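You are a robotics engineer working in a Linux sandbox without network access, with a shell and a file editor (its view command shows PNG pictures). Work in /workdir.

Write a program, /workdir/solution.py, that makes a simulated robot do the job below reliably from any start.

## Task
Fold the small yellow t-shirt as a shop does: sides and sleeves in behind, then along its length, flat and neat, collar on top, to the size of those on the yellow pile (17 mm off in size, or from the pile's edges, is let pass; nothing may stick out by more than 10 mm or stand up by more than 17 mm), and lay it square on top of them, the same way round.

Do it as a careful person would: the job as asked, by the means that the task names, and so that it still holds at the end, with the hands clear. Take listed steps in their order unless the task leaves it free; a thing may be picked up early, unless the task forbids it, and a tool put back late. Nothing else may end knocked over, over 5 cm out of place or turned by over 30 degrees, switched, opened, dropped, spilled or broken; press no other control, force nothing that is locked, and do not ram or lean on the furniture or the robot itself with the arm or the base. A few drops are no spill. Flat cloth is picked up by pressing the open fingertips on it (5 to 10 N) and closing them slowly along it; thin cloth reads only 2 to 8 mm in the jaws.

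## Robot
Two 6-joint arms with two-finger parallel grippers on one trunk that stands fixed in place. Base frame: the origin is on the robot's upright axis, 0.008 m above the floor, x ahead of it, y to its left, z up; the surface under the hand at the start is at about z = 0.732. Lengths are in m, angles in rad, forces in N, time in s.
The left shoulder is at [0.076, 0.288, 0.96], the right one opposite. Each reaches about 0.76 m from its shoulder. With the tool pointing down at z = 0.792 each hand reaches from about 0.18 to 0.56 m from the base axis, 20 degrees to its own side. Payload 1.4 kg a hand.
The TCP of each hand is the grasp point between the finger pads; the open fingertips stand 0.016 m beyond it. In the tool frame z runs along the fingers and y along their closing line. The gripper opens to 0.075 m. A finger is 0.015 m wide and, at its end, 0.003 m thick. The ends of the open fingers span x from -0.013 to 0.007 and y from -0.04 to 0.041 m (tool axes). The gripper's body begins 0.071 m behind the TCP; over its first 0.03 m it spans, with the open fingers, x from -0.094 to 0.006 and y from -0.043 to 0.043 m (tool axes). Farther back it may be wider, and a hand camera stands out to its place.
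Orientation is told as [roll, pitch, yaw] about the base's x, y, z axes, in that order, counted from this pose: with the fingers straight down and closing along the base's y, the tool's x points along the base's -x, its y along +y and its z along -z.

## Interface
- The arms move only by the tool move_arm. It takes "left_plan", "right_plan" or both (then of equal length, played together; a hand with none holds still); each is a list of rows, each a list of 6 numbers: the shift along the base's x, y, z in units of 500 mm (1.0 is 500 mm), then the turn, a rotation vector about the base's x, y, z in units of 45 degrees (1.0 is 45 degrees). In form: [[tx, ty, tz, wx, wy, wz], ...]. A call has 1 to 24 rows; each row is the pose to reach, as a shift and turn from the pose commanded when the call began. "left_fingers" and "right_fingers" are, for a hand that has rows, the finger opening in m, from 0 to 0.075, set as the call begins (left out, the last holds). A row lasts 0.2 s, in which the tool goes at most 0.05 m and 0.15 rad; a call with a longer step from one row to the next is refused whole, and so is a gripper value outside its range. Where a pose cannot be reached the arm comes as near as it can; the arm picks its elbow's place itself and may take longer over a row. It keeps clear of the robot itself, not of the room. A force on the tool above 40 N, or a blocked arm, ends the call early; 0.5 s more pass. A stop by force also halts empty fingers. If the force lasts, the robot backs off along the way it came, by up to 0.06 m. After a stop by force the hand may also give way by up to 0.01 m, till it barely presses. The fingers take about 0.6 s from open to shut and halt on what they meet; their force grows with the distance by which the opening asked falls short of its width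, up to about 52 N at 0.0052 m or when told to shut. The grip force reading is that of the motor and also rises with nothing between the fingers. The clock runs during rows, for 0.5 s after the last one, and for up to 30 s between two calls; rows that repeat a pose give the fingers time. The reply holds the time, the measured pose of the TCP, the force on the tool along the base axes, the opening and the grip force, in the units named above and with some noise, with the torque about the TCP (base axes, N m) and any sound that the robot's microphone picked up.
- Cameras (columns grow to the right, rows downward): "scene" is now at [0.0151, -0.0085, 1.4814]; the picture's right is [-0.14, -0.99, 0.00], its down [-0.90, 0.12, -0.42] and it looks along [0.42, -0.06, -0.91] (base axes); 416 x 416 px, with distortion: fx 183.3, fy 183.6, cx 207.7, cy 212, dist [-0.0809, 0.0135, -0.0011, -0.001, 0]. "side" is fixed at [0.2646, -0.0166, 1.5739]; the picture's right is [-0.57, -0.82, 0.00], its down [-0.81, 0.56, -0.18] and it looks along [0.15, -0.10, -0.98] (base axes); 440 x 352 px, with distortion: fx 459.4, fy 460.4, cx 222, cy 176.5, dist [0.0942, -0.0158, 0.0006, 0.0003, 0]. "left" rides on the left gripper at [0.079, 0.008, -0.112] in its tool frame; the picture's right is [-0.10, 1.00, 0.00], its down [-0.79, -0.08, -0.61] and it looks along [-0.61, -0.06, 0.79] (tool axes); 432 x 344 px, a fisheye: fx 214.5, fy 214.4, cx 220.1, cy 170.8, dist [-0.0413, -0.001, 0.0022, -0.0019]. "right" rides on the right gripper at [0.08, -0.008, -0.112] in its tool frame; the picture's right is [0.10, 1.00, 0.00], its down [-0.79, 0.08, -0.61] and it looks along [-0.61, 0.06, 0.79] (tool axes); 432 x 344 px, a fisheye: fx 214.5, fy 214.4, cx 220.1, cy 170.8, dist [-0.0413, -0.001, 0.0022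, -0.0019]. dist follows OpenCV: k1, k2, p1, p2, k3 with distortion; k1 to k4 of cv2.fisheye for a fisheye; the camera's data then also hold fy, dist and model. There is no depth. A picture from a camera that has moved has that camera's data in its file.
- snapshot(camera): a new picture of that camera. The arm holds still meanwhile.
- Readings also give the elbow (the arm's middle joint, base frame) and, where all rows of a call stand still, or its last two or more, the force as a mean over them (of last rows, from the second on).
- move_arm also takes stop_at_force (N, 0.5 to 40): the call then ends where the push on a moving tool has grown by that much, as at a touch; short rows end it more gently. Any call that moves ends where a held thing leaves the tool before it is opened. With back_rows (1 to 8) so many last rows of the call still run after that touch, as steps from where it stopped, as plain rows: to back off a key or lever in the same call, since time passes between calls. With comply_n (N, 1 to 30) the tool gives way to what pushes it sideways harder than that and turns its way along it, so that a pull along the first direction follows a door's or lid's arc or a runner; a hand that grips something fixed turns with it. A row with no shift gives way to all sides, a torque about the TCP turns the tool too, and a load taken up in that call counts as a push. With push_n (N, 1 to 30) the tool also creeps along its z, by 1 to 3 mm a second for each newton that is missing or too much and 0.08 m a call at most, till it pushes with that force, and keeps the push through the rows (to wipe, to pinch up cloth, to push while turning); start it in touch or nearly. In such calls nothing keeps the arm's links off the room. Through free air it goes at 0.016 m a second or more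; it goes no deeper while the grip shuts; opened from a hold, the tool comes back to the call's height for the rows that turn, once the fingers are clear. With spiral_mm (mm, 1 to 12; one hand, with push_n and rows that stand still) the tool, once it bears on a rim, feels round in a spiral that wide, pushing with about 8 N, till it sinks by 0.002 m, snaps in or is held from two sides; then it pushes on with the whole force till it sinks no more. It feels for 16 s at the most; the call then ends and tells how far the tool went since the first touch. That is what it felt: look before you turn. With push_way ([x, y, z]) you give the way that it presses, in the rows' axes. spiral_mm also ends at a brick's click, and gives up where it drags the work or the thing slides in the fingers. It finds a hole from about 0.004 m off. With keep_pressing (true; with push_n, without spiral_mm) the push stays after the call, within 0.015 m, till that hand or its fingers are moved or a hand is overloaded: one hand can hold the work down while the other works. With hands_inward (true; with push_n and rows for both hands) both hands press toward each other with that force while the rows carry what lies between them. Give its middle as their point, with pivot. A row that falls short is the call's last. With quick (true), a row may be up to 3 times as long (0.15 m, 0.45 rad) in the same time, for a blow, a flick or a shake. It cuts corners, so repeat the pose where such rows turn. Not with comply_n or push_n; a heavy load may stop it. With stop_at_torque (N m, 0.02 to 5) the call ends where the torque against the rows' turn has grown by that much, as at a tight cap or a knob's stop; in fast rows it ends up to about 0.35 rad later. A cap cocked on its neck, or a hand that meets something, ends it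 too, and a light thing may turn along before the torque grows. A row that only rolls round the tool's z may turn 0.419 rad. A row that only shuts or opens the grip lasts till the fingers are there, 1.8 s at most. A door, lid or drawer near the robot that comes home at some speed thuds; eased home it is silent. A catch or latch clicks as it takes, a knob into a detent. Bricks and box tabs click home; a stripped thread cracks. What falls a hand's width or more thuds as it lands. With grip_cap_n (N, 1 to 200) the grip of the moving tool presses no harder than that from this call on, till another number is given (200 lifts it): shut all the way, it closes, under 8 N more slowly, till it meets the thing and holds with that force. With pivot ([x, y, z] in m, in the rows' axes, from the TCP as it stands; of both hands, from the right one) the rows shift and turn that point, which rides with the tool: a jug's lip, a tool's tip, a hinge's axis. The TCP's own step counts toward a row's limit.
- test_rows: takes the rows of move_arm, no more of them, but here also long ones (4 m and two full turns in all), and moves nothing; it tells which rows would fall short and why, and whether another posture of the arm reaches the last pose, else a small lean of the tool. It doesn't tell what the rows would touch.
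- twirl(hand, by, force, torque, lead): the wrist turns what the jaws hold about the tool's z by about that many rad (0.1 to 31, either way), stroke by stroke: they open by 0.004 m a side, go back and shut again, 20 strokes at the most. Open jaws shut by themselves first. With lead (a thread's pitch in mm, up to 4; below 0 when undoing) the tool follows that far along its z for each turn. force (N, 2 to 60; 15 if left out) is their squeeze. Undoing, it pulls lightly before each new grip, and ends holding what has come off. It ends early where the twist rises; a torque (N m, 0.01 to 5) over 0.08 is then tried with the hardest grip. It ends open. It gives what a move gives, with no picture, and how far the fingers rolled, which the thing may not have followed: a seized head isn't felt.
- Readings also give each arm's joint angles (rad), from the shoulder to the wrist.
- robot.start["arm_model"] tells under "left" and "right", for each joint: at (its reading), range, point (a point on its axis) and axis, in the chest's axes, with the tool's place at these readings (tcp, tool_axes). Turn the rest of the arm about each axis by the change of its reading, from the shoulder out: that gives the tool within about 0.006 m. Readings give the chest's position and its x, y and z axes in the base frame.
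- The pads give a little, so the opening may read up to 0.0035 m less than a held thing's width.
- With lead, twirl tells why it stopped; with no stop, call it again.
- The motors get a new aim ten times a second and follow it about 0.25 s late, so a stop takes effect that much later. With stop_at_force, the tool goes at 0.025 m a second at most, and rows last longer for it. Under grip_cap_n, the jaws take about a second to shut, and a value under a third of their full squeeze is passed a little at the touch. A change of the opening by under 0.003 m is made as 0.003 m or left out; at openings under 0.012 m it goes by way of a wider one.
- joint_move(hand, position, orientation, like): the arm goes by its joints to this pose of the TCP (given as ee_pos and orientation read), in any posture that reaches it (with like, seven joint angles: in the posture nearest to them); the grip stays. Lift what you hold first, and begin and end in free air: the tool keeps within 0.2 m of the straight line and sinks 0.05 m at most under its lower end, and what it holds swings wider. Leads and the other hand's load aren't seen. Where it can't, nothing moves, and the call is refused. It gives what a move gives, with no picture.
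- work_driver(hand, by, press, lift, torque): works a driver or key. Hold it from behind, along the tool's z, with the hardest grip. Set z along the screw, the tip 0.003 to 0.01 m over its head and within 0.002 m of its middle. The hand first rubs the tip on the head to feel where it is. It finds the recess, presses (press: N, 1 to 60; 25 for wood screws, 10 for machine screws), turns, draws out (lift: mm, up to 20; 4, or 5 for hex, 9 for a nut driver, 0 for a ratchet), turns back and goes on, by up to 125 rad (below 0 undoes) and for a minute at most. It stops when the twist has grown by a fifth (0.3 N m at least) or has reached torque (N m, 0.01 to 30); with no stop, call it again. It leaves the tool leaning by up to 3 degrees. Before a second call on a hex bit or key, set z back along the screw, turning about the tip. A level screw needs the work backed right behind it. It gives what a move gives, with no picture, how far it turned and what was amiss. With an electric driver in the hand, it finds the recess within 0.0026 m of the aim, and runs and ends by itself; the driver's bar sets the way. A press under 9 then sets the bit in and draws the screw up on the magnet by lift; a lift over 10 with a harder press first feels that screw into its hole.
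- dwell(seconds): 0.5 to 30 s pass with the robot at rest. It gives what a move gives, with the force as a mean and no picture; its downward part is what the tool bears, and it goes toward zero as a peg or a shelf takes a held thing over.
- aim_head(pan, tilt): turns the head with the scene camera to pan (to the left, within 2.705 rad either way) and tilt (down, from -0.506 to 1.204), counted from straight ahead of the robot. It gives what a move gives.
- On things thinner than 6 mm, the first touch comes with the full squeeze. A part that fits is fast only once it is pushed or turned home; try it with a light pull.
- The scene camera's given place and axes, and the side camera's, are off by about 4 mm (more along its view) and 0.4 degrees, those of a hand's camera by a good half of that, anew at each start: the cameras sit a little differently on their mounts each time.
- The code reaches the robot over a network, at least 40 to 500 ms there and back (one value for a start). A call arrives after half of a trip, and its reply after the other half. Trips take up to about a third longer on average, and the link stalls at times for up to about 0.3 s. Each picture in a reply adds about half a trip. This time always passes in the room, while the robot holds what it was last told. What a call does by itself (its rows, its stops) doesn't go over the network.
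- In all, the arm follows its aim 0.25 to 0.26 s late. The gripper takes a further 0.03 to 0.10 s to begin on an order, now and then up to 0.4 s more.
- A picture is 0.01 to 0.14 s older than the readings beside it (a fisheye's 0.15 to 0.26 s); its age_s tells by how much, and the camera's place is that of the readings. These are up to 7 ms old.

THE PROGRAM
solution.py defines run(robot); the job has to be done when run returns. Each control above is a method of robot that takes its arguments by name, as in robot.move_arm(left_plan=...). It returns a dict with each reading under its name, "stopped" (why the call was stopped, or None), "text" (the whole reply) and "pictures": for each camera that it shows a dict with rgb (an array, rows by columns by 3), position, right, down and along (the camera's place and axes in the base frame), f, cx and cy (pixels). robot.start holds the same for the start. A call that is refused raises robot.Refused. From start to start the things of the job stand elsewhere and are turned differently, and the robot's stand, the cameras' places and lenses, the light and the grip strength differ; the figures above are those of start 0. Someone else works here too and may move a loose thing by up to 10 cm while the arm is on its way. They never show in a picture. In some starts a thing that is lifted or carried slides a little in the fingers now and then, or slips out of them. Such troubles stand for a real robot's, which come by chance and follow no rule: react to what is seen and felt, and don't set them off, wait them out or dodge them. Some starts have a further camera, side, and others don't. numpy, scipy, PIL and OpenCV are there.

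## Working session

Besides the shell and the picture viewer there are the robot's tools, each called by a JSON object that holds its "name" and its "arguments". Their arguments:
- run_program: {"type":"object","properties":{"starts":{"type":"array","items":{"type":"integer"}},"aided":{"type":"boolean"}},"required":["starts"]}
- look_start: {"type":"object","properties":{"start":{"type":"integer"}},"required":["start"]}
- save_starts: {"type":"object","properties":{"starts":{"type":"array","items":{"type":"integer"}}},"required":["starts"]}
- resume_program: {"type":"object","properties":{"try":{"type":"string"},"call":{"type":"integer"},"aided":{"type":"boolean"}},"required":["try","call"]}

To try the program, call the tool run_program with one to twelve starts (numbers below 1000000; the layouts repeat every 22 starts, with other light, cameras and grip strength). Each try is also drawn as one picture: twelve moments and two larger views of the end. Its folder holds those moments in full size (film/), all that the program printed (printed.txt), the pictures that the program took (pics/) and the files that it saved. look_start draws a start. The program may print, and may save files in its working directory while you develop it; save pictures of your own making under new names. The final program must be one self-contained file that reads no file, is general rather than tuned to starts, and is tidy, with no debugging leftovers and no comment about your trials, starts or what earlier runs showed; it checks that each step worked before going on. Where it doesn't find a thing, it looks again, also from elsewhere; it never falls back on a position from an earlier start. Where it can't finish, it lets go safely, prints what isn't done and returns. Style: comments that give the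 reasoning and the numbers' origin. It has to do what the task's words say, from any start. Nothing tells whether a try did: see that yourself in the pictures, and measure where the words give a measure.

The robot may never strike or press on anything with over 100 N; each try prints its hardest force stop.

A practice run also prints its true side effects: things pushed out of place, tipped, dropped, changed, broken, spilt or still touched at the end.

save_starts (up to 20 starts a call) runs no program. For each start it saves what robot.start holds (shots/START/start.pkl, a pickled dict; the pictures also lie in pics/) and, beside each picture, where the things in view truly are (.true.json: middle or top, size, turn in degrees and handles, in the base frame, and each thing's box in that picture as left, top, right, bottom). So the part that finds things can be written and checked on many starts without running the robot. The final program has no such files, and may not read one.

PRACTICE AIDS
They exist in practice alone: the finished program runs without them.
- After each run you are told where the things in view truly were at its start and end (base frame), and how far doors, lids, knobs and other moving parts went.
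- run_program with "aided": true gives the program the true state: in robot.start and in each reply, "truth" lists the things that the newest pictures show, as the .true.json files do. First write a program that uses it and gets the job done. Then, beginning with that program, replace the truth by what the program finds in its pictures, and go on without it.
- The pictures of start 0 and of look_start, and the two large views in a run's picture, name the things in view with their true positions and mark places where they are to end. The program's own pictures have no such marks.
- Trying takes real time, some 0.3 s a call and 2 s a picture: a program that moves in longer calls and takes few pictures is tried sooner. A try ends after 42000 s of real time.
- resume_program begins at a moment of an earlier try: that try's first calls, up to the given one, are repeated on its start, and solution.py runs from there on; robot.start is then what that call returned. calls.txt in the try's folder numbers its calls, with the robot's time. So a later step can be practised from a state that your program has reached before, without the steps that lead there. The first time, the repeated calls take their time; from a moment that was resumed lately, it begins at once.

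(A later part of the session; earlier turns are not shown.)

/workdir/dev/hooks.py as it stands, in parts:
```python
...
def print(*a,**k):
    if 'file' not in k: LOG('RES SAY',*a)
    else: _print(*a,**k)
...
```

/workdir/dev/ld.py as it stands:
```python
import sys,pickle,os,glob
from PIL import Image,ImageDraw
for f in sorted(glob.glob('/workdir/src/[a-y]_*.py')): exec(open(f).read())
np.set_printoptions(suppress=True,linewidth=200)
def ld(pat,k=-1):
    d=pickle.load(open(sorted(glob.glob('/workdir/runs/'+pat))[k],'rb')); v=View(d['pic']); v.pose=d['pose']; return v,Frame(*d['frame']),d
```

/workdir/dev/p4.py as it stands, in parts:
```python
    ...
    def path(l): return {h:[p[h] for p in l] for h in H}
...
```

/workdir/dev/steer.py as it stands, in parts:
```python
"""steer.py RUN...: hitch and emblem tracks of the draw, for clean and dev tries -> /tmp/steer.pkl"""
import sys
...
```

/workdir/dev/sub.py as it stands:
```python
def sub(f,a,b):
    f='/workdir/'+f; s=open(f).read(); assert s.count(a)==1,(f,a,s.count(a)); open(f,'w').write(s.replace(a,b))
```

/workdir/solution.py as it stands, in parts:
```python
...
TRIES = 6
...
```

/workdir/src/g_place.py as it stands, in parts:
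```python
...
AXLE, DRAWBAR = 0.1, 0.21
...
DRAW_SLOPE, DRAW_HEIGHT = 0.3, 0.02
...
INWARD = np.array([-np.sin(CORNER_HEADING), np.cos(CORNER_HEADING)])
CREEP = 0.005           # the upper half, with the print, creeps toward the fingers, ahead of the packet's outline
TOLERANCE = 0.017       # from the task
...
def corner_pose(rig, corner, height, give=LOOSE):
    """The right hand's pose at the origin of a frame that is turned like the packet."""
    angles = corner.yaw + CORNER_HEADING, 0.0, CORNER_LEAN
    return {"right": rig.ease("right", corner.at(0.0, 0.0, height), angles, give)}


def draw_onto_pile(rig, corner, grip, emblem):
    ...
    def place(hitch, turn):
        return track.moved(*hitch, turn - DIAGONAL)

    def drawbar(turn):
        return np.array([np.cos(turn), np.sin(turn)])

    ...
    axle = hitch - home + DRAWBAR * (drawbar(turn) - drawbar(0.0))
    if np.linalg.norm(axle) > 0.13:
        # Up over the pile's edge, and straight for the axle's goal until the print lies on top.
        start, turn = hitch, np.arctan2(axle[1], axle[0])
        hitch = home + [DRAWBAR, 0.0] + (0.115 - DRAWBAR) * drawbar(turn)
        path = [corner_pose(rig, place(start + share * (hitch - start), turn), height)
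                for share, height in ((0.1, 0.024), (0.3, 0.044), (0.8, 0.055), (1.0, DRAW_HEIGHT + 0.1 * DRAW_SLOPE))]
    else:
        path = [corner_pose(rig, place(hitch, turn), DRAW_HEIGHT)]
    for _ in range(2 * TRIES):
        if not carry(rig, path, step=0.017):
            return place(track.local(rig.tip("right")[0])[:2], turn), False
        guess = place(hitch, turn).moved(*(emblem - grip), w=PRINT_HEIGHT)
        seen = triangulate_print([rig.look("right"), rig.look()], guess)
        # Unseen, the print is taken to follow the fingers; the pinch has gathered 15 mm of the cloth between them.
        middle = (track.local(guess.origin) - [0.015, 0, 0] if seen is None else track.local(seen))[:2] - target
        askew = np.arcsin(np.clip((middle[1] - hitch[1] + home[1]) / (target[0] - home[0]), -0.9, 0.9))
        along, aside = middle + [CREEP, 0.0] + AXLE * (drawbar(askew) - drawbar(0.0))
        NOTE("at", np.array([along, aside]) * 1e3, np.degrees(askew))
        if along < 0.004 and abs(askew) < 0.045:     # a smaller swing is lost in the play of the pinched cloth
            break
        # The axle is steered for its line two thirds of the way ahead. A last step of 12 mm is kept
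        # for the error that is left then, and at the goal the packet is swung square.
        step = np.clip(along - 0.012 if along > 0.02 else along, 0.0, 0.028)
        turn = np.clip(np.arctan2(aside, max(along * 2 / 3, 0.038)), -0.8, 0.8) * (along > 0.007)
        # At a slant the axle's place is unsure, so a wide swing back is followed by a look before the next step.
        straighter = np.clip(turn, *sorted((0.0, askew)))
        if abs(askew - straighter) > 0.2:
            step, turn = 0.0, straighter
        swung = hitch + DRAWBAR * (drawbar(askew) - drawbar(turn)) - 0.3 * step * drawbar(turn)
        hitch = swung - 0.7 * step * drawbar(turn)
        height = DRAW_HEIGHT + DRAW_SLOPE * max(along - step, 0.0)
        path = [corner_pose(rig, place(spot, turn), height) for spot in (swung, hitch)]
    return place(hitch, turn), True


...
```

View /tmp/c.png

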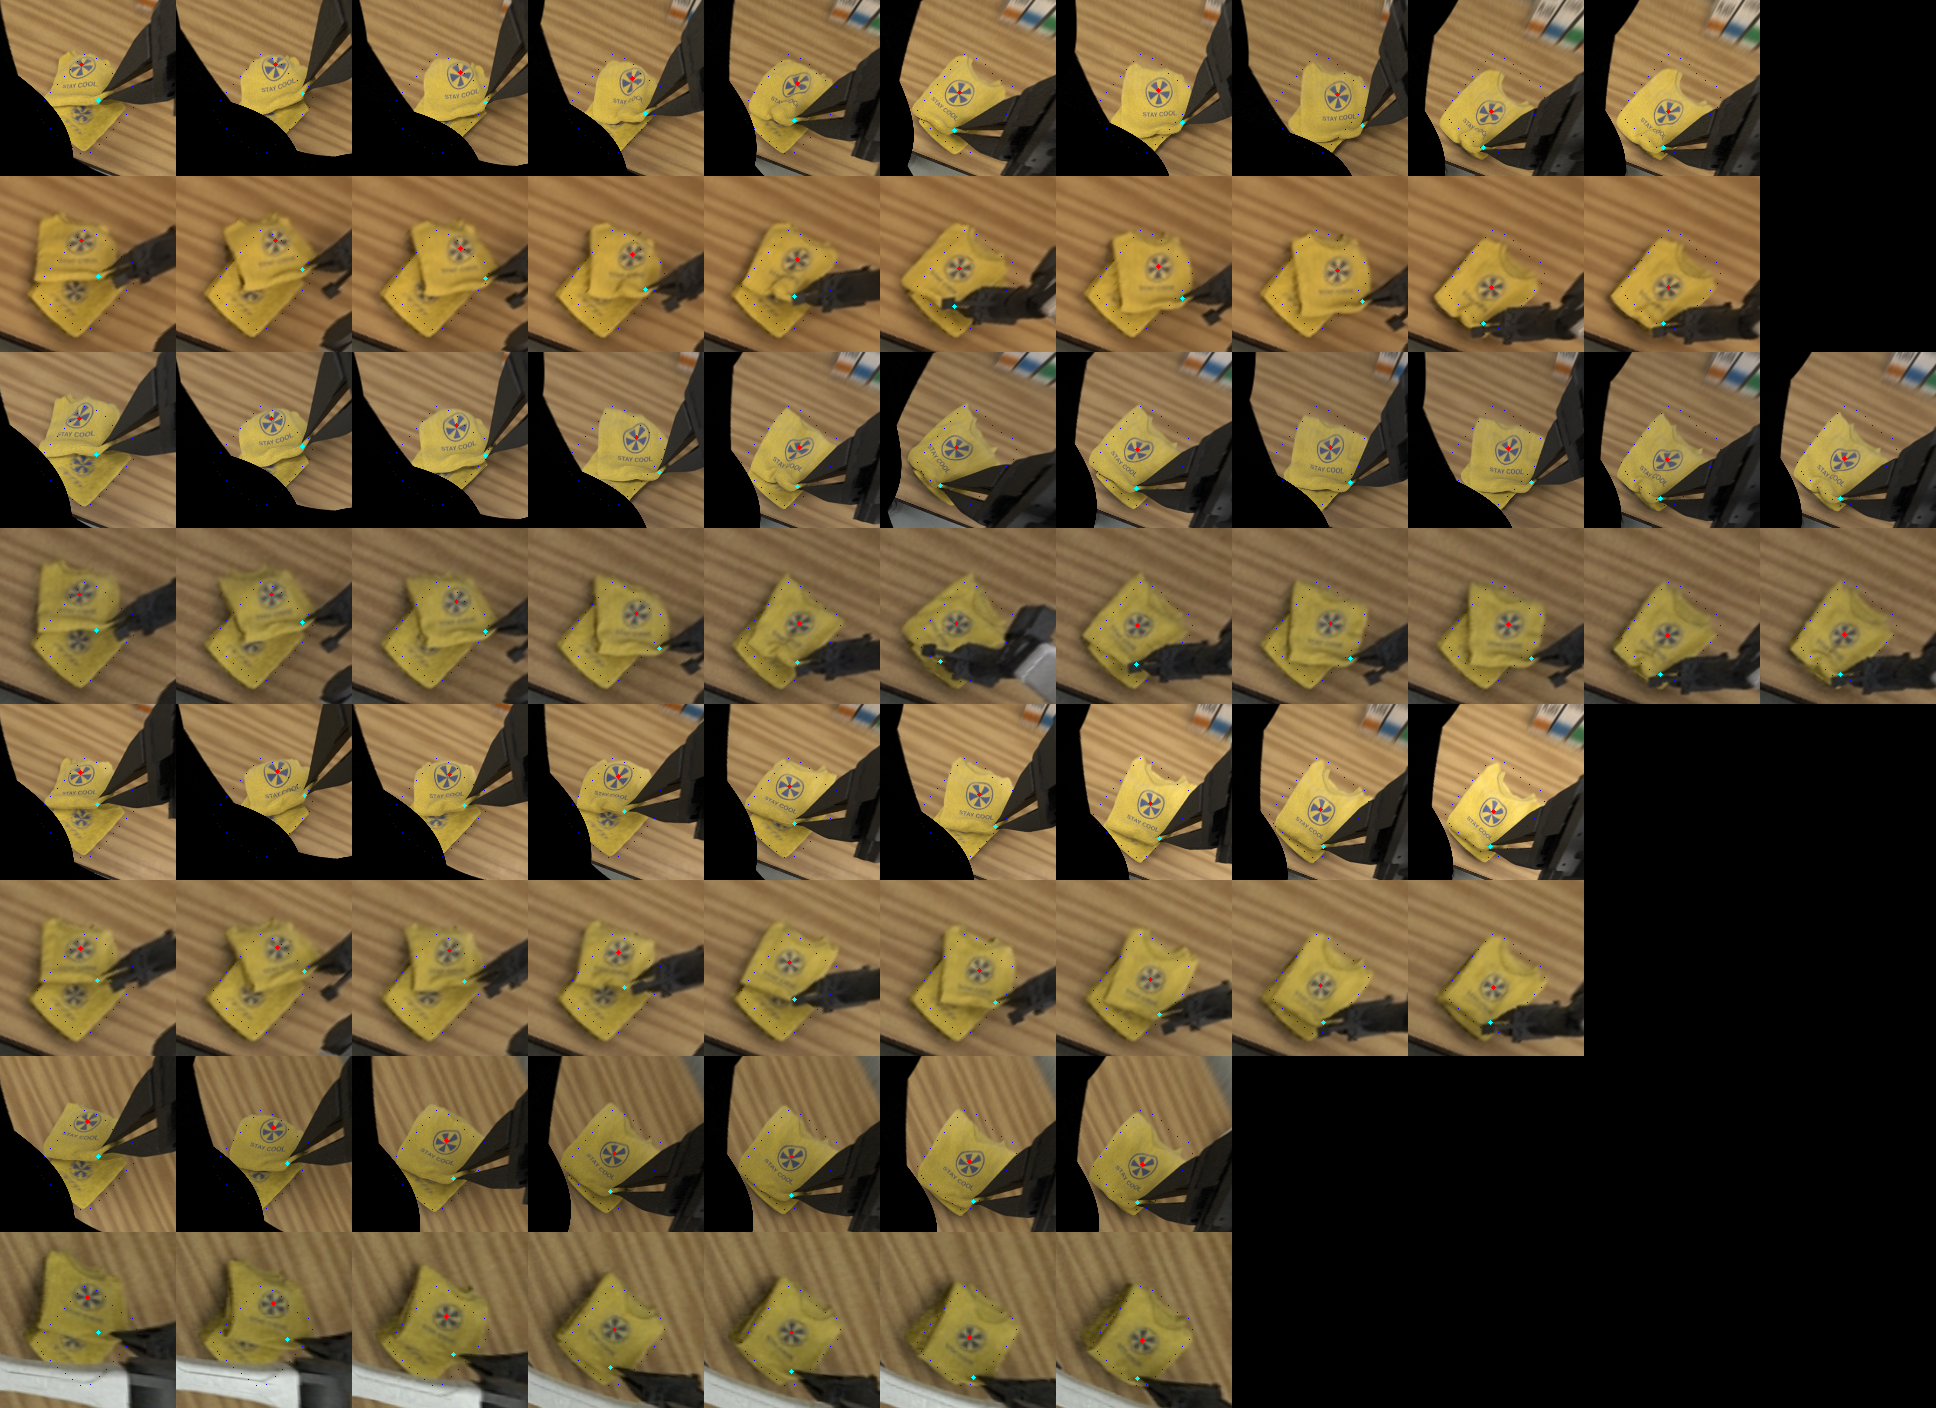

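```bash
cd /workdir && nproc && for r in 057 058 059 060 061; do (sed "s#/tmp/steer.pkl#/tmp/steer_$r.pkl#" dev/steer.py > /tmp/steer_$r.py; OMP_NUM_THREADS=1 python3 /tmp/steer_$r.py $r > /tmp/steer_$r.txt 2>&1) & done; wait; cat /tmp/steer_05[789].txt /tmp/steer_060.txt | cut -c1-200
```

```text
2
057_start2200 102:-30/ -6  69:-28/ -9  40:-30/-15  12:  1/ -2   5: 12/  2  -8: -8/ -7 | emb  -5  -9 -2.5 out  -2  -9 -1.7 y0 -2.4
057_start2201  85:-30/ 23  80:-97/-19  66:-116/-40  37:-112/-48   9:-52/-21  -9: 10/  9 | emb  -8   8 -2.5 out  -1   8 -1.8 y0 0.6
057_start2202  99:-24/  2  77:-47/-18  47:-35/-18  16:-20/-13   4: -4/ -6  -7:  1/ -4 | emb  -3  -4 -4.0 out  -2  -4 -1.1 y0 -4.2
057_start2203  99:-32/-11  71:-20/ -7  41:-25/-12  13:-14/-10   3: 11/  0  -8: -5/ -5 | emb  -4  -6 -1.7 out  -2  -5 -1.2 y0 -4.7
057_start2204 101:-30/ -5  74:-33/-12  42:-27/-14  14:  2/ -2   2: 13/  3  -7: -7/ -5 | emb  -6  -5 -5.1 out  -2  -2  1.1 y0 -8.0
057_start2205 100:-32/ -7  75:-32/ -9  48:-37/-15  20:-27/-13   4: -2/ -4  -7: -5/ -5 | emb  -6  -4 -2.6 out  -3  -3  1.5 y0 -5.8
057_start2206  95:-27/ 17  84:-81/-21  59:-82/-34  25:-45/-17   4:-35/-12 -11:  1/  5 | emb -12   1 -3.2 out  -4   4 -0.6 y0 -4.6
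057_start2207 101:-31/  8  83:-67/-20  55:-62/-26  23:-44/-22   2: -7/ -6  -7: -5/ -5 | emb  -6  -7 -4.6 out  -3  -7 -1.6 y0 -4.8
057_start2208 100:-32/ -7  71:-32/-16  41:  2/  1  13:-18/-10   5:  4/ -1  -9: -8/ -6 | emb  -6  -8 -2.8 out  -1  -7 -1.6 y0 -3.6
057_start2209  95:-33/  2  73:-60/-19  47:-55/-24  17:-15/ -7   4: -6/ -3  -8: -3/ -1 | emb  -3  -2 -4.1 out   2  -2  1.0 y0 -6.6
057_start2210 100:-28/  8  78:-64/-11  56:-87/-30  29:-84/-38   3:-17/-13  -8:-17/-13 | emb  -5 -14 -7.4 out  -0 -12 -2.2 y0 -9.7
058_start2211  96:-34/-12  69:-20/ -5  41:-32/-15  12:-11/ -7  -6:  1/ -1 | emb  -3  -4 -3.7 out   1  -3 -1.5 y0 -2.7
058_start2212 100:-34/  1  78:-60/-18  51:-61/-27  18:-25/-10   7:-19/ -7  -3:-19/ -7 -10: -1/  0 | emb  -8  -3 -1.7 out  -2  -2  0.4 y0 -3.7
058_start2213  91:-26/  7  73:-73/-23  47:-68/-28  17:-45/-21   6:  2/ -3  -4: 40/ 17  -9:  3/  4 -11:  8/  7 | emb  -7   4 -2.0 out  -2   8 -0.7 y0 1.6
058_start2214  96:-24/  0  73:-46/-18  44:-39/-17  14:-26/-12  -5:-26/-11 -11:  5/  4 | emb  -9  -2  2.1 out  -6  -2  1.4 y0 -2.4
058_start2215  95:-30/  3  76:-66/-23  47:-51/-22  17:-25/-12   7: -4/ -4  -6: 19/  8  -7: -1/  1 | emb  -6   2 -3.5 out  -7   3 -1.5 y0 -4.0
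058_start2216  95:-33/  4  77:-73/-28  45:-40/-18  18:-17/ -6   5:-20/ -7  -5:-28/-11  -8:  3/  2 | emb  -6   0 -2.1 out  -3  -0  1.0 y0 -2.9
058_start2217 102:-31/  8  76:-75/-21  56:-80/-31  25:-61/-30   3: 13/  3  -5: 35/ 13  -8: -0/  3  -9: 10/  6  -8:  5/  4 | emb  -7   3 -4.3 out  -4   1 -2.6 y0 -7.5
058_start2218 102:-30/ -3  80:-42/-20  45: -3/ -4  16: 16/  6   6:  9/  3  -7: -0/ -0  -8:  5/  1 | emb  -4  -1 -2.4 out  -2   1  0.3 y0 -3.8
058_start2219  96:-32/ -1  71:-54/-22  38:-23/-10  10: -7/ -2  -5:-12/ -5  -9: -1/ -1 | emb  -5  -2 -1.9 out  -1  -2 -1.4 y0 -2.1
058_start2220  92:-29/  6  74:-76/-28  46:-53/-23  15:-25/ -9   7:-22/ -8  -5:-20/ -8 -10:  3/  2 | emb  -7   0 -0.2 out   0   0  1.3 y0 4.9
058_start2221  98:-34/-11  71:-21/ -8  42:-20/-11  11: 11/  6  -4: -2/ -1 | emb  -1  -2 -1.3 out   5  -1  2.0 y0 -3.4
058_start2232  93:-28/  2  73:-64/-25  41:-36/-15  13:-10/ -5  -5:  1/  0 | emb  -2  -1 -3.3 out   0  -1 -0.7 y0 -4.7
059_start48400  91:-31/  6  75:-80/-28  43:-61/-27  12:-19/ -9  -7:  3/  1  -9: -3/  0 | emb  -4  -4 -8.4 out  -1  -5 -2.9 y0 -3.0
059_start110023  92:-30/ 22  93:-102/-27  68:-103/-35  40:-104/-44  13:-66/-30  -7:-14/ -7 -12: -3/ -1 | emb  -9  -3 -2.4 out  -3  -3 -1.9 y0 1.6
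059_start176046  98:-28/  9  91:-81/-27  55:-60/-26  18:-27/-12   7:-17/ -8  -4:-17/ -7 -11:  4/  1 | emb -11   1 -8.1 out  -6   2 -0.8 y0 -4.3
059_start242069 103:-33/ -9  74:-24/ -8  45:-14/ -7  17:  8/  3   5:  8/  3  -6: 12/  5 -10: -2/  2 | emb  -8   0 -3.3 out  -4  -1 -1.7 y0 -3.5
059_start330092 104:-31/  7  87:-69/-19  59:-67/-27  25:-36/-18   4: 10/  4  -4:  4/  3 | emb  -2   2 -6.7 out   1   2  0.2 y0 -11.3
059_start418115  99:-31/ -8  74:-28/ -7  47:-37/-16  16:-20/-11   4: 13/  3  -6: 31/ 12  -9: -2/  1 -10:  7/  1 -10: -1/  1 -10:  5/  1 | emb -10  -2 -9.3 out  -7  -2 -4.0 y0 -4.2
059_start506138  97:-28/  6  80:-69/-23  52:-58/-28  19: -0/  8  13:-78/-31   6:-81/-36  -8:  3/  4 | emb  -5   3  7.6 out   1   5  2.6 y0 3.5
059_start594161 104:-33/ -2  78:-49/-17  50:-31/-12  22:-14/ -5   8: -9/ -2  -8: -6/ -1 | emb  -6  -3 -3.6 out  -5   3  2.4 y0 -4.5
059_start682184  95:-33/ -1  74:-60/-25  42:-26/-12  13: -6/ -3  -6: -4/ -2  -7:  2/ -0 | emb  -2  -3 -3.9 out   5  -3  0.1 y0 -2.2
059_start770207  96:-34/ -2  74:-59/-22  45:-43/-19  16:-20/ -8   7: -7/ -3  -6: -6/ -1  -7:  1/  1 | emb  -5   0 -1.6 out  -5   1  0.4 y0 -4.4
059_start858233 105:-25/ 18  93:-86/-15  78:-110/-33  58:-125/-52  26:-104/-54 -12: 31/ -2 -18:-15/-14 -19: -0/-11 -18: -8/-13 | emb -14 -12 -3.4 out -11  -7 -2.7 y0 -5.4
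059_start946262 100:-28/  7  80:-69/-23  52:-56/-25  20:-22/-11   7:  3/ -1  -8: 27/ 11 -11: -3/  1 -12:  5/  3 | emb -13   0 -6.3 out -10   1 -2.2 y0 -5.4
060_start22001  90:-34/ 16  93:-106/-37  62:-89/-36  26:-63/-28  15:-21/ -7   2:-29/ -9  -8:  8/  9 | emb  -6   7 -2.6 out   2   6  0.5 y0 -1.6
060_start88013 101:-41/ -9  73:-55/-25  66:-13/ -2  44:-31/-15  13:-11/ -3  -2:-20/ -9 -10:  4/  3 | emb  -6   1  1.2 out  -2   2  3.4 y0 0.7
060_start154006  98:-30/  3  81:-76/-29  52:-49/-21  18:-20/ -4  10:-45/-13   4:-72/-26 -12: 12/  8 -12:  1/  8 -13: 12/ 10 -13:  5/  8 | emb -14   8  0.2 out -11   7 -0.2 y0 -0.1
060_start220010  99:-38/ -5  77:-60/-27  70:-11/ -4  44: -7/ -2  16:-17/ -6   8:-15/ -7  -4: -7/ -4 | emb  -3  -3 -1.6 out   1  -3  1.2 y0 -3.8
060_start308005 102:-38/-11  78:-36/-12  50:-39/-18  19:-13/ -8   9:  9/  2  -4: 16/  6  -7:  2/  4  -6: 11/  4  -8:  2/  4  -7: 10/  4  -8:  3/  4  -7:  8/  3 | emb -10   2 -2.9 out  -7   3 -1.6 y0 -
060_start396020  94:-34/  2  81:-85/-37  72:-34/-15  44:-13/ -1  20:-54/-25   8:-13/ -6  -3: -7/ -3  -5:  4/  1 | emb  -3  -1 -2.9 out  -1  -1 -0.3 y0 -3.6
060_start484000  99:-38/ -9  71:-44/-22  65: -3/ -3  40:  6/  3  13:-14/ -6  -3: -6/ -5 | emb  -2  -5 -2.2 out   2  -4  0.1 y0 -1.1
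060_start572017 101:-35/  3  84:-82/-28  58:-76/-36  43: -5/ -4  18: 15/ 10  12:-31/ -9   4:-56/-21 -10: 12/  6  -9:  4/  4 | emb  -7   2 -0.7 out  -3   1  1.3 y0 -3.6
060_start660015  96:-34/ -0  74:-70/-27  45:-43/-22  18: 28/ 14   8: -3/  2  -2:-31/ -9  -9:  3/  2  -7: -3/ -0 | emb  -7   0 -1.0 out  -6  -2  0.7 y0 -2.4
060_start748004 104:-37/-14  74:-18/ -9  42: -2/ -2  14: -1/ -1  -2:  9/  2  -7: -5/ -3 | emb  -4  -4 -3.5 out  -3  -4 -1.4 y0 -5.8
060_start836013  91:-38/ -5  70:-68/-29  67:-25/ -6  42:-43/-19  15:-18/ -7  -1:-20/ -7  -5: -0/  1 | emb  -1  -0 -0.8 out   1   4 -1.2 y0 1.7
/workdir/runs/060_start924001 IndexError('list index out of range')
```

```bash
cd /workdir && cat dev/sfit.py
```

```text
exec(open('/workdir/dev/ld.py').read())
from scipy.optimize import least_squares
D=pickle.load(open('/tmp/steer.pkl','rb'))
def e(t): return np.array([np.cos(t),np.sin(t)])
def advance(state,h1,a,b,w,drift):
    """state: axle xy, hitch xy, play (signed lateral shear between the fingers and the body)"""
    ax,h0,play=state; n=12
    for s in np.arange(1,n+1)/n:
        h=h0+s*(h1-h0); d=unit(ax-h); lat=np.array([-d[1],d[0]]); dl=(h1-h0)@lat/n; df=-(h1-h0)@d/n
        play=np.clip(play+0.5*dl,-w,w)*np.exp(-max(df,0)/40)
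        body=h-play*lat; d=unit(ax-body); new=body+(a+b)*d
        ax=new+np.array([0,drift(ax[0]-a,ax[1])*np.linalg.norm(new-ax)])
    d=unit(ax-body); return (ax,h1,play),body+b*d
def predict(o,a,w,d0,d1,d2):
    R=o['rows']; H,E=R[:,:2]-[o['arm'][0]*1e3,0],R[:,4:6]; b=np.linalg.norm(E-H,axis=1); out=[]; play=0
    for k in range(len(R)-1):
        d=unit(E[k]-H[k]); body=H[k]-play*np.array([-d[1],d[0]]); ax=E[k]+a*unit(E[k]-body)
        along=E[k,0]+7+100*(d[0]-1); step=np.clip(along-12 if along>20 else along,0,28); st=(ax,H[k],play)
        for h in (H[k+1]+0.7*step*e(np.radians(R[k+1,3])),H[k+1]): st,em=advance(st,h,a,b[k],w,lambda x,y:d0+d1*x/100+d2*y/50)
        d=unit(em-h); out.append((E[k+1]-em)@[-d[1],d[0]])
    return np.array(out)
if __name__=='__main__':
    r=least_squares(lambda p:np.concatenate([predict(o,*p) for o in D]),[90,2,0,0,0],loss='soft_l1'); print(r.x.round(2),r.fun.std())
    for o in D:
        q=least_squares(lambda p:np.append(predict(o,p[0],*r.x[1:]),(p[0]-r.x[0])/30),[90]); print(o['name'],predict(o,*r.x).round(0),q.x.round(0),q.fun[:-1].round(0))
```

```bash
cd /workdir && cat > dev/s11.py <<'EOF'
exec(open('/workdir/dev/ld.py').read())
D=sum((pickle.load(open(f'/tmp/steer_{r}.pkl','rb')) for r in '057 058 059 060 061'.split()),[])
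pickle.dump(D,open('/workdir/state/steer_all.pkl','wb'))
np.set_printoptions(linewidth=200,suppress=True,precision=2)
X=[]
for o in D:
    n=o['name']; s=int(n.split('start')[1]); d='/workdir/runs/'+n
    t=pickle.load(open(d+'/cal.pkl','rb'))[1] if os.path.exists(d+'/cal.pkl') else pickle.load(open(f'/workdir/state/cal_{s}.pkl','rb'))['table']
    R=o['rows']; arm=o['arm']*1e3; ask=np.arcsin((R[0,5]-R[0,1])/arm[0]); aside=R[0,5]+100*np.sin(ask)
    st=o['start']; ax=st[:2]+100*np.array([np.cos(np.radians(st[2])),np.sin(np.radians(st[2]))])
    X.append([s%22,s,aside,np.degrees(ask),R[0,3],*st,np.degrees(np.arctan2(ax[1],ax[0])),(o['P'].origin[2]-t)*1e3,*arm,R[0,2],R[0,6],*o['fin'][3:]])
X=np.array(sorted(X,key=lambda x:x[2]))
print('layout start | aside askew turn | x y yaw axdir | pileh arm hz ez | out')
for x in X: print('%2d %7d | %4.0f %4.0f %4.0f | %4.0f %4.0f %4.0f %4.0f | %3.0f %4.0f %4.0f %3.0f %3.0f | %4.0f %4.0f %4.1f'%tuple(x))
print(np.corrcoef(X[:,2:].T)[0])
EOF
python3 dev/s11.py
```

```text
layout start | aside askew turn | x y yaw axdir | pileh arm hz ez | out
 9  363009 |   -2   10   23 |  294   76   27   18 |  44  108    3  50  27 |   -1   -6 -0.4
 4  748004 |    6   11   23 |  291   84   24   18 |  45  115  -13  51  25 |   -3   -4 -1.4
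 8  297008 |    6   12   24 |  284   80   26   18 |  43  113  -10  51  25 |    4   -4  1.5
11    2211 |    7   11   24 |  290   82   28   19 |  44  110   -4  51  25 |    1   -3 -1.5
 3    2203 |    8   11   23 |  291   82   28   19 |  43  112   -5  51  25 |   -2   -5 -1.2
21    2221 |   10   12   23 |  290   83   25   18 |  45  110   -6  51  25 |    5   -1  2.0
 3  242069 |   12   12   23 |  289   79   26   18 |  44  113   -7  51  25 |   -4   -1 -1.7
 5  418115 |   12   12   22 |  297   79   27   18 |  44  110   -8  52  25 |   -7   -2 -4.0
 5  308005 |   13   14   23 |  287   85   22   18 |  41  111   -3  52  25 |   -7    3 -1.6
 0    2200 |   14   12   21 |  291   81   22   17 |  45  115   -7  50  25 |   -2   -9 -1.7
 5    2205 |   15   13   23 |  289   81   27   19 |  44  112    0  52  25 |   -3   -3  1.5
 8    2208 |   15   13   23 |  295   83   26   18 |  43  111   -6  50  34 |   -1   -7 -1.6
 4    2204 |   17   13   22 |  292   82   23   17 |  44  112  -13  53  25 |   -2   -2  1.1
 0  484000 |   17   15   23 |  290   84   24   18 |  45  113   -6  50  33 |    2   -4  0.1
 2   99002 |   18   14   22 |  296   75   25   17 |  45  110   -2  50  34 |   -2   -1 -0.1
18    2218 |   20   13   23 |  295   84   27   19 |  45  114   -8  52  33 |   -2    1  0.3
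13   88013 |   21   18   27 |  300  101   28   21 |  44  107    3  51  28 |   -2    2  3.4
11  429011 |   22   17   24 |  292   79   28   18 |  45  110   -9  51  36 |    0   -4 -0.7
14    2214 |   22   12   16 |  304   76   22   16 |  45  111   -6  51  25 |   -6   -2  1.4
16  693016 |   23   18   23 |  290   82   24   18 |  44  110   -3  51  25 |   -1   -4  0.1
10  220010 |   24   17   23 |  290   76   27   18 |  45  110   -6  49  33 |    1   -3  1.2
 2    2202 |   25   13   21 |  300   76   26   17 |  45  113  -13  50  32 |   -2   -4 -1.1
13  836013 |   25   17   22 |  318   86   26   18 |  43  110   14  50  27 |    1    4 -1.2
19    2219 |   26   16   22 |  293   84   23   18 |  45  114   -8  51  33 |   -1   -2 -1.4
 3  165003 |   26   18   24 |  284   80   26   18 |  44  111   -5  50  33 |   -1    2  0.8
 7  594161 |   27   17   21 |  296   74   26   17 |  45  107   -2  51  32 |   -5    3  2.4
 8  682184 |   28   17   24 |  290   86   27   19 |  43  113   -3  50  36 |    5   -3  0.1
15  660015 |   28   17   20 |  298   76   22   16 |  45  120   -1  48  25 |   -6   -2  0.7
 7  231007 |   28   18   24 |  289   77   29   18 |  44  110   -4  51  34 |   -3   -1 -0.0
12  495012 |   29   18   23 |  293   77   25   17 |  45  115   -8  52  23 |   -7    2  2.7
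 9  770207 |   30   19   24 |  286   85   25   19 |  46  103    3  50  28 |   -5    1  0.4
10    2232 |   31   16   20 |  296   67   26   16 |  44  108   -2  50  36 |    0   -1 -0.7
12    2212 |   32   18   22 |  290   77   26   18 |  46  113   -4  51  28 |   -2   -2  0.4
 9    2209 |   32   18   23 |  285   83   25   19 |  45  116   -1  51  33 |    2   -2  1.0
15    2215 |   32   17   20 |  298   77   22   16 |  45  112   -2  51  29 |   -7    3 -1.5
 6  154006 |   32   17   15 |  300   68   20   15 |  48  112   -4  50  25 |  -11    7 -0.2
13    2213 |   33   15   19 |  301   75   21   16 |  45  121    5  50  16 |   -2    8 -0.7
14  561014 |   34   18   17 |  298   77   20   16 |  45  114   -5  50  25 |   -1   -6  0.3
20  396020 |   36   20   22 |  298   81   23   17 |  44  106   -1  49  33 |   -1   -1 -0.3
 6  506138 |   37   18   16 |  301   75   23   16 |  45  110    1  48  25 |    1    5  2.6
16    2216 |   37   20   23 |  289   82   26   18 |  44  110   -0  52  35 |   -3   -0  1.0
20  946262 |   38   18   22 |  298   79   24   17 |  45  113   -8  49  31 |  -10    1 -2.2
 0   48400 |   38   18   22 |  288   82   23   18 |  48  119   -6  49  25 |   -1   -5 -2.9
17  572017 |   38   20   22 |  302   83   24   18 |  45  114  -10  50  29 |   -3    1  1.3
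20    2220 |   38   18   21 |  300   81   23   17 |  46  110   -0  49  28 |    0    0  1.3
10    2210 |   39   18   19 |  306   63   28   16 |  44  118   -8  49  23 |   -0  -12 -2.2
 4  330092 |   39   19   22 |  299   77   27   17 |  44  117  -11  51  26 |    1    2  0.2
 7    2207 |   42   20   24 |  285   78   28   19 |  45  113   -9  50  32 |   -3   -7 -1.6
17    2217 |   43   20   22 |  301   80   26   18 |  43  115   -9  49  27 |   -4    1 -2.6
 2  176046 |   44   20   22 |  299   74   26   17 |  44  110  -17  50  35 |   -6    2 -0.8
 6    2206 |   53   21   15 |  300   70   24   16 |  48  119   -1  52  25 |   -4    4 -0.6
 1  759001 |   55   25   23 |  285   75   24   17 |  45  113   -6  51  31 |    2   -2  0.3
13  858233 |   56   22   22 |  292   79   25   18 |  44  114    0  50  14 |  -11   -7 -2.7
 1   22001 |   60   26   22 |  284   71   24   16 |  44  112   -8  52  33 |    2    6  0.5
 1  627001 |   62   25   22 |  283   77   21   17 |  45  122   -9  48  12 |   -1    8  1.7
 1   33001 |   66   28   21 |  280   75   21   16 |  45  115  -13  49  28 |  -11    9 -1.9
 1  110023 |   69   28   21 |  279   77   19   16 |  45  112   -5  50  24 |   -3   -3 -1.9
 1    2201 |   71   29   22 |  287   76   25   18 |  45  111   -5  49  29 |   -1    8 -1.8
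[ 1.    0.96 -0.3  -0.16 -0.37 -0.37 -0.42  0.33  0.29 -0.08 -0.39 -0.1  -0.2   0.43 -0.11]
```

```bash
cd /workdir && cat > dev/s12.py <<'EOF'
exec(open('/workdir/dev/ld.py').read())
D=pickle.load(open('/workdir/state/steer_all.pkl','rb'))
np.set_printoptions(linewidth=220,suppress=True,precision=2)
e=lambda t:np.array([np.cos(t),np.sin(t)]).T
rows=[]
for o in D:
    R=o['rows']; arm=o['arm']*1e3; ask=np.arcsin(np.clip((R[:,5]-R[:,1])/arm[0],-.9,.9)); ax=R[:,4:6]+[5,0]+100*(e(ask)-e(0))
    # commanded turn and step from the fingers' way
    piv=R[:-1,:2]+210*e(ask[:-1]); d=piv-R[1:,:2]; turn=np.arctan2(d[:,1],d[:,0]); step=np.linalg.norm(d,axis=1)-210
    mv=step[:,None]*e(turn); rest=np.vstack([np.cumsum(mv[::-1],0)[::-1],[0,0]])
    res=o['fin'][3:5]-(ax-rest)      # final outline minus what this look foretold
    o.update(ask=ask,ax=ax,turn=turn,step=step,res=res,inn=ax[1:]-(ax[:-1]-mv))
    if __name__=='__main__' and ask.max()>0.45: print(o['name'],'\n  ask',ask,'\n  step',step.round(0),'\n  resy',res[:,1].round(0),'\n  resx',res[:,0].round(0))
    for k in range(len(R)): rows.append([k,ax[k,0],ask[k],ask[k]-ask[k-1] if k else 0,step[k-1] if k else 30,*(o['inn'][k-1] if k else (0,0)),*res[k],arm[1],len(R)-1-k])
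X=np.array(rows)
def reg(y,cols,names,m):
    A=np.column_stack([np.ones(len(y))]+cols)[m]; c=np.linalg.lstsq(A,y[m],rcond=None)[0]; r=y[m]-A@c; se=r.std()*np.sqrt(np.diag(np.linalg.inv(A.T@A)))
    print('n',m.sum(),'sd %.1f -> %.1f '%(y[m].std(),r.std()),' '.join('%s %.2f±%.2f'%z for z in zip(['1']+names,c,se)))
if __name__=='__main__':
  for lab,m in (('first',X[:,0]==0),('60+',(X[:,0]>0)&(X[:,1]>60)),('30-60',(X[:,1]<=60)&(X[:,1]>30)),('6-30',(X[:,1]<=30)&(X[:,1]>6)),('<6',X[:,1]<=6),('last',X[:,10]==0)):
    print(lab)
    if lab=='first': reg(X[:,8],[X[:,2],X[:,9]],['ask','army'],m); reg(X[:,7],[X[:,2],X[:,9]],['ask','army'],m); continue
    reg(X[:,8],[X[:,2],X[:,3],X[:,6],X[:,9]],['ask','swing','inn','army'],m)
    reg(X[:,7],[X[:,2],X[:,3],X[:,5],X[:,9]],['ask','swing','inn','army'],m)
EOF
python3 dev/s12.py
```

```text
057_start2201 
  ask [ 0.5   0.78  0.75  0.61  0.29 -0.01] 
  step [28. 25. 29. 14. 14.] 
  resy [-5. -5.  1.  2.  1.  0.] 
  resx [10. 12.  6.  3.  3.  3.]
057_start2206 
  ask [0.37 0.52 0.41 0.24 0.19 0.03] 
  step [28. 28. 29. 19. 11.] 
  resy [-13.  -3.   6.   1.  -4.  -5.] 
  resx [10.  4. -2. -1. -0.  3.]
057_start2210 
  ask [0.31 0.47 0.5  0.4  0.03 0.03] 
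  step [28. 27. 28. 17. 12.] 
  resy [-12. -19. -17. -12.  -2.  -3.] 
  resx [3. 5. 5. 3. 4. 3.]
058_start2217 
  ask [ 0.35  0.48  0.44  0.28 -0.09 -0.19  0.03 -0.03 -0.01] 
  step [29. 26. 30. 16.  7.  1.  0. -0.] 
  resy [-11.  -7.  -4.   0.   5.   6.  -6.  -3.  -3.] 
  resx [-2.  3. -3. -5. -3. -1. -1. -0. -1.]
059_start48400 
  ask [ 0.32  0.45  0.29  0.08 -0.02  0.02] 
  step [28. 29. 27. 18.  1.] 
  resy [-18. -10.  -5.  -4.  -3.  -7.] 
  resx [7. 3. 2. 2. 2. 3.]
059_start110023 
  ask [0.49 0.73 0.66 0.57 0.33 0.07 0.02] 
  step [28. 27. 28. 18. 14.  2.] 
  resy [-13.  -4.  -6.  -6.  -4.  -3.  -4.] 
  resx [10.  3.  1.  0.  0.  1.  4.]
059_start176046 
  ask [ 0.35  0.5   0.31  0.14  0.08  0.09 -0.03] 
  step [27. 29. 30. 11. 11.  2.] 
  resy [-13.  -4.   3.   2.   2.  -0.   4.] 
  resx [ 0. -9. -7. -4. -4. -4.  0.]
059_start858233 
  ask [ 0.39  0.67  0.73  0.69  0.45 -0.29  0.01 -0.09 -0.04] 
  step [24. 26. 28. 26. 28. -1. -1. -0.] 
  resy [ -5. -12. -15. -12.  -1.  23.   6.  13.  10.] 
  resx [-5.  2.  2. -3. -7. -2.  1.  4.  2.]
060_start22001 
  ask [0.46 0.67 0.49 0.32 0.12 0.18 0.01] 
  step [28. 28. 29.  2. 17.  5.] 
  resy [-10.   6.   7.   5.   3.  -2.  -4.] 
  resx [12.  0. -3. -1.  4.  1.  4.]
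060_start396020 
  ask [ 0.35  0.47  0.18  0.11  0.28  0.07  0.04 -0.03] 
  step [27.  3. 28. 27. 10. 11.  2.] 
  resy [-12.   2.   7.  -2.  -2.  -1.  -2.   1.] 
  resx [ 8.  3. -0. -1. -0. -1. -1. -1.]
060_start572017 
  ask [ 0.35  0.49  0.36  0.01 -0.05  0.19  0.31 -0.05 -0.  ] 
  step [26. 29.  2. 28.  8. 13.  2.  0.] 
  resy [-9. -4.  5.  8.  2. -5. -9. -0. -3.] 
  resx [-0.  1. -6.  0. -3. -3. -5.  2.  2.]
061_start33001 
  ask [ 0.49  0.78  0.71  0.41  0.04 -0.    0.69  0.71 -0.06  0.02] 
  step [27. 29.  1.  1. 27. 20. 12.  4.  0.] 
  resy [ -2.  -1.   6.  22.  30.   3. -14. -16.  -1.  -7.] 
  resx [ -5.  -7. -13. -14. -11. -15. -13. -11.   3.   2.]
061_start627001 
  ask [ 0.44  0.79  0.73  0.58  0.03 -0.26  0.04  0.52  0.57 -0.08  0.  ] 
  step [26. 28. 29.  3. 11. -0. 12.  6.  5.  0.] 
  resy [  5.  -1.   5.  11.  29.  15.  -1. -11. -13.   7.   1.] 
  resx [10. 11.  5.  1.  9.  2.  3.  0.  1.  7.  5.]
061_start759001 
  ask [0.44 0.69 0.41 0.18 0.16 0.43 0.25 0.11 0.  ] 
  step [26.  1.  0. 27. 27. 17. 13.  1.] 
  resy [-19.  -6.   5.  11.  -2.  -5.  -5.  -5.  -4.] 
  resx [20. 11.  4.  1. -1.  2.  1.  3.  5.]
first
n 58 sd 5.7 -> 5.6  1 -7.51±3.05 ask -1.48±9.62 army 0.27±0.14
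n 58 sd 5.0 -> 4.3  1 -3.99±2.37 ask 28.05±7.49 army 0.29±0.11
60+
n 68 sd 5.5 -> 4.4  1 -7.84±2.07 ask 18.81±6.41 swing -32.82±8.16 inn -0.25±0.10 army 0.32±0.10
n 68 sd 4.3 -> 3.7  1 -1.16±1.76 ask 12.21±5.52 swing -7.11±6.90 inn -0.38±0.14 army 0.26±0.09
30-60
n 65 sd 7.2 -> 5.9  1 -3.61±1.55 ask 0.73±3.77 swing -36.64±8.60 inn -0.20±0.14 army 0.01±0.14
n 65 sd 5.0 -> 4.2  1 1.78±1.08 ask 5.04±2.90 swing 15.63±5.53 inn -0.71±0.24 army 0.31±0.11
6-30
n 101 sd 5.3 -> 4.0  1 -1.04±0.73 ask -7.34±2.68 swing -15.26±3.07 inn -0.06±0.10 army -0.03±0.08
n 101 sd 3.7 -> 3.6  1 -0.91±0.63 ask -0.51±2.37 swing -4.46±2.27 inn -0.18±0.22 army 0.04±0.07
<6
n 116 sd 5.0 -> 3.2  1 0.64±0.43 ask -24.55±2.57 swing 5.55±3.35 inn -0.39±0.10 army 0.19±0.06
n 116 sd 3.3 -> 3.1  1 -0.30±0.41 ask -4.48±2.50 swing -3.79±2.54 inn -0.05±0.17 army 0.03±0.06
last
n 58 sd 3.4 -> 2.1  1 -0.02±0.43 ask -117.26±15.07 swing 6.16±3.32 inn -0.06±0.12 army 0.15±0.06
n 58 sd 2.6 -> 2.5  1 0.56±0.52 ask 16.34±15.48 swing -5.42±4.30 inn -0.08±0.24 army -0.02±0.07
```

```bash
cd /workdir && cat > dev/s13.py <<'EOF'
src=open('/workdir/dev/s12.py').read(); exec(src.replace("__name__=='__main__'","False"))
def ev(K,lag,b0=-8,A=100,verbose=False):
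    out=[]
    for o in D:
        R=o['rows']; ask=o['ask']; sw=np.diff(ask,prepend=ask[0]); y=R[:,5]+A*np.sin(ask-lag*sw)
        mv=o['step']*np.sin(o['turn']); rest=np.append(np.cumsum(mv[::-1])[::-1],0); est=y[0]+b0
        for k in range(len(R)):
            if k: est-=mv[k-1]; est+=K*(y[k]-est)
            out.append([k,o['ax'][k,0],o['fin'][4]-(est-rest[k])])
    X=np.array(out); s=''
    for m in ((X[:,0]>0)&(X[:,1]>60),(X[:,1]<=60)&(X[:,1]>30),(X[:,1]<=30)&(X[:,1]>7)):
        s+='  %5.1f±%.1f max %2.0f'%(X[m,2].mean(),X[m,2].std(),abs(X[m,2]).max())
    return s
for A in (100,90):
  for K in (1,0.7,0.5,0.35):
    for lag in (0,0.15,0.3): print(A,K,lag,ev(K,lag,-8+(100-A)*0.3,A))
EOF
python3 dev/s13.py
```

```text
100 1 0    -2.2±5.5 max 19    0.4±7.2 max 30   -0.6±5.3 max 29
100 1 0.15    -2.2±5.2 max 17   -0.9±6.5 max 25   -1.7±4.3 max 21
100 1 0.3    -2.2±5.7 max 15   -2.3±6.1 max 19   -2.7±4.5 max 15
100 0.7 0    -1.9±4.9 max 15   -0.1±6.5 max 26   -0.6±4.7 max 23
100 0.7 0.15    -1.9±4.7 max 13   -1.1±6.0 max 22   -1.6±4.1 max 17
100 0.7 0.3    -1.9±5.0 max 13   -2.0±5.7 max 17   -2.7±4.1 max 15
100 0.5 0    -1.8±4.7 max 13   -0.3±5.9 max 22   -0.6±4.4 max 19
100 0.5 0.15    -1.8±4.7 max 12   -1.0±5.6 max 18   -1.6±4.1 max 14
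100 0.5 0.3    -1.8±4.8 max 13   -1.7±5.4 max 14   -2.6±4.1 max 14
100 0.35 0    -1.7±4.8 max 13   -0.4±5.5 max 18   -0.7±4.3 max 16
100 0.35 0.15    -1.7±4.8 max 13   -0.9±5.3 max 15   -1.5±4.2 max 13
100 0.35 0.3    -1.7±4.9 max 13   -1.4±5.3 max 12   -2.3±4.2 max 12
90 1 0     0.8±5.6 max 15    2.8±7.4 max 31    0.4±4.9 max 29
90 1 0.15     0.8±5.8 max 16    1.5±6.9 max 26   -0.6±4.1 max 22
90 1 0.3     0.9±6.5 max 18    0.3±6.6 max 21   -1.5±4.4 max 15
90 0.7 0     0.3±5.1 max 14    2.3±6.7 max 28    0.7±4.6 max 25
90 0.7 0.15     0.3±5.1 max 15    1.4±6.4 max 24   -0.3±4.1 max 20
90 0.7 0.3     0.4±5.5 max 16    0.5±6.3 max 20   -1.3±4.1 max 14
90 0.5 0    -0.1±4.9 max 13    1.8±6.3 max 24    0.8±4.5 max 22
90 0.5 0.15    -0.1±4.9 max 14    1.2±6.1 max 21   -0.1±4.3 max 18
90 0.5 0.3    -0.1±5.2 max 15    0.5±6.0 max 18   -1.0±4.3 max 14
90 0.35 0    -0.5±4.9 max 13    1.3±5.9 max 21    0.6±4.6 max 19
90 0.35 0.15    -0.5±5.0 max 13    0.9±5.9 max 18   -0.1±4.5 max 16
90 0.35 0.3    -0.5±5.1 max 14    0.4±5.9 max 16   -0.8±4.5 max 14
```

```bash
cd /workdir && cp solution.py solution_061.py && python3 - <<'EOF'
exec(open('dev/sub.py').read())
f='src/g_place.py'
sub(f,"""        path = [corner_pose(rig, place(hitch, turn), DRAW_HEIGHT)]
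    for _ in range(2 * TRIES):
""","""        path = [corner_pose(rig, place(hitch, turn), DRAW_HEIGHT)]
    before, reckoned = 0.0, None
    for _ in range(2 * TRIES):
""")
sub(f,"""        along, aside = middle + [CREEP, 0.0] + AXLE * (drawbar(askew) - drawbar(0.0))
""","""        # The cloth at the fingers takes up a fifth of each swing, which the packet has not followed yet. Even so,
        # a look places the axle no better than reckoning on from the last one does (5 mm), so both count alike.
        along, aside = middle + [CREEP, 0.0] + AXLE * (drawbar(askew - 0.2 * (askew - before)) - drawbar(0.0))
        aside = aside if reckoned is None else (aside + reckoned) / 2
""")
sub(f,"""        turn = np.clip(np.arctan2(aside, max(along * 2 / 3, 0.038)), -0.8, 0.8) * (along > 0.007)
        # At a slant the axle's place is unsure, so a wide swing back is followed by a look before the next step.
        straighter = np.clip(turn, *sorted((0.0, askew)))
        if abs(askew - straighter) > 0.2:
            step, turn = 0.0, straighter
""","""        # A wide swing back bunches the cloth and drags it on, so the slant shrinks by 0.25 rad a step to the goal.
        widest = min(0.8, 0.15 + 9 * along) if along > 0.007 else 0.0
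        turn = np.clip(np.arctan2(aside, max(along * 2 / 3, 0.038)), -widest, widest)
        before, reckoned = askew, aside - step * np.sin(turn)
""")
sub(f,"CREEP = 0.005 ","CREEP = 0.003 ")
EOF
dev/final.sh; sed -n '/^def draw_onto_pile/,/^def lay_on_pile/p' solution.py
python3 -c "
import os
used={int(d.split('start')[1]) for d in os.listdir('runs') if 'start' in d and d.split('start')[1].isdigit()}
import random; random.seed(62)
L=[1,13,6,1,0,10,1,17,20,5,1,15]
S=[22*random.randrange(500,45000)+l for l in L]; print(S,[s in used for s in S])"
```

```text
 1513 10392 78308 solution.py
def draw_onto_pile(rig, corner, grip, emblem):
    """Draw the held packet home, steering by its print. grip and emblem are places (u, v) on the packet.

    Returns the corner's last frame, and whether the packet has arrived.
    """
    def place(hitch, turn):
        return track.moved(*hitch, turn - DIAGONAL)

    def drawbar(turn):
        return np.array([np.cos(turn), np.sin(turn)])

    # In the track's frame the packet comes in along +u; hitch is the fingers' place and home their goal.
    track = rig.pile.moved(0.0, 0.0, DIAGONAL)
    home, target = (track.local(rig.pile.at(*spot))[:2] for spot in (grip, emblem))
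    hitch, turn = track.local(corner.origin)[:2], wrap(corner.yaw - rig.pile.yaw)
    axle = hitch - home + DRAWBAR * (drawbar(turn) - drawbar(0.0))
    if np.linalg.norm(axle) > 0.13:
        # Up over the pile's edge, and straight for the axle's goal until the print lies on top.
        start, turn = hitch, np.arctan2(axle[1], axle[0])
        hitch = home + [DRAWBAR, 0.0] + (0.115 - DRAWBAR) * drawbar(turn)
        path = [corner_pose(rig, place(start + share * (hitch - start), turn), height)
                for share, height in ((0.1, 0.024), (0.3, 0.044), (0.8, 0.055), (1.0, DRAW_HEIGHT + 0.1 * DRAW_SLOPE))]
    else:
        path = [corner_pose(rig, place(hitch, turn), DRAW_HEIGHT)]
    before, reckoned = 0.0, None
    for _ in range(2 * TRIES):
        if not carry(rig, path, step=0.017):
            return place(track.local(rig.tip("right")[0])[:2], turn), False
        guess = place(hitch, turn).moved(*(emblem - grip), w=PRINT_HEIGHT)
        seen = triangulate_print([rig.look("right"), rig.look()], guess)
        # Unseen, the print is taken to follow the fingers; the pinch has gathered 15 mm of the cloth between them.
        middle = (track.local(guess.origin) - [0.015, 0, 0] if seen is None else track.local(seen))[:2] - target
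        askew = np.arcsin(np.clip((middle[1] - hitch[1] + home[1]) / (target[0] - home[0]), -0.9, 0.9))
        # The cloth at the fingers takes up a fifth of each swing, which the packet has not followed yet. Even so,
        # a look places the axle no better than reckoning on from the last one does (5 mm), so both count alike.
        along, aside = middle + [CREEP, 0.0] + AXLE * (drawbar(askew - 0.2 * (askew - before)) - drawbar(0.0))
        aside = aside if reckoned is None else (aside + reckoned) / 2
        if along < 0.004 and abs(askew) < 0.045:     # a smaller swing is lost in the play of the pinched cloth
            break
        # The axle is steered for its line two thirds of the way ahead. A last step of 12 mm is kept
        # for the error that is left then, and at the goal the packet is swung square.
        step = np.clip(along - 0.012 if along > 0.02 else along, 0.0, 0.028)
        # A wide swing back bunches the cloth and drags it on, so the slant shrinks by 0.25 rad a step to the goal.
        widest = min(0.8, 0.15 + 9 * along) if along > 0.007 else 0.0
        turn = np.clip(np.arctan2(aside, max(along * 2 / 3, 0.038)), -widest, widest)
        before, reckoned = askew, aside - step * np.sin(turn)
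        swung = hitch + DRAWBAR * (drawbar(askew) - drawbar(turn)) - 0.3 * step * drawbar(turn)
        hitch = swung - 0.7 * step * drawbar(turn)
        height = DRAW_HEIGHT + DRAW_SLOPE * max(along - step, 0.0)
        path = [corner_pose(rig, place(spot, turn), height) for spot in (swung, hitch)]
    return place(hitch, turn), True


def lay_on_pile(rig, frame):
[840401, 260471, 104924, 354289, 681054, 457786, 978209, 523947, 257684, 743495, 280721, 243885] [False, False, False, False, False, False, False, False, False, False, False, False]
```

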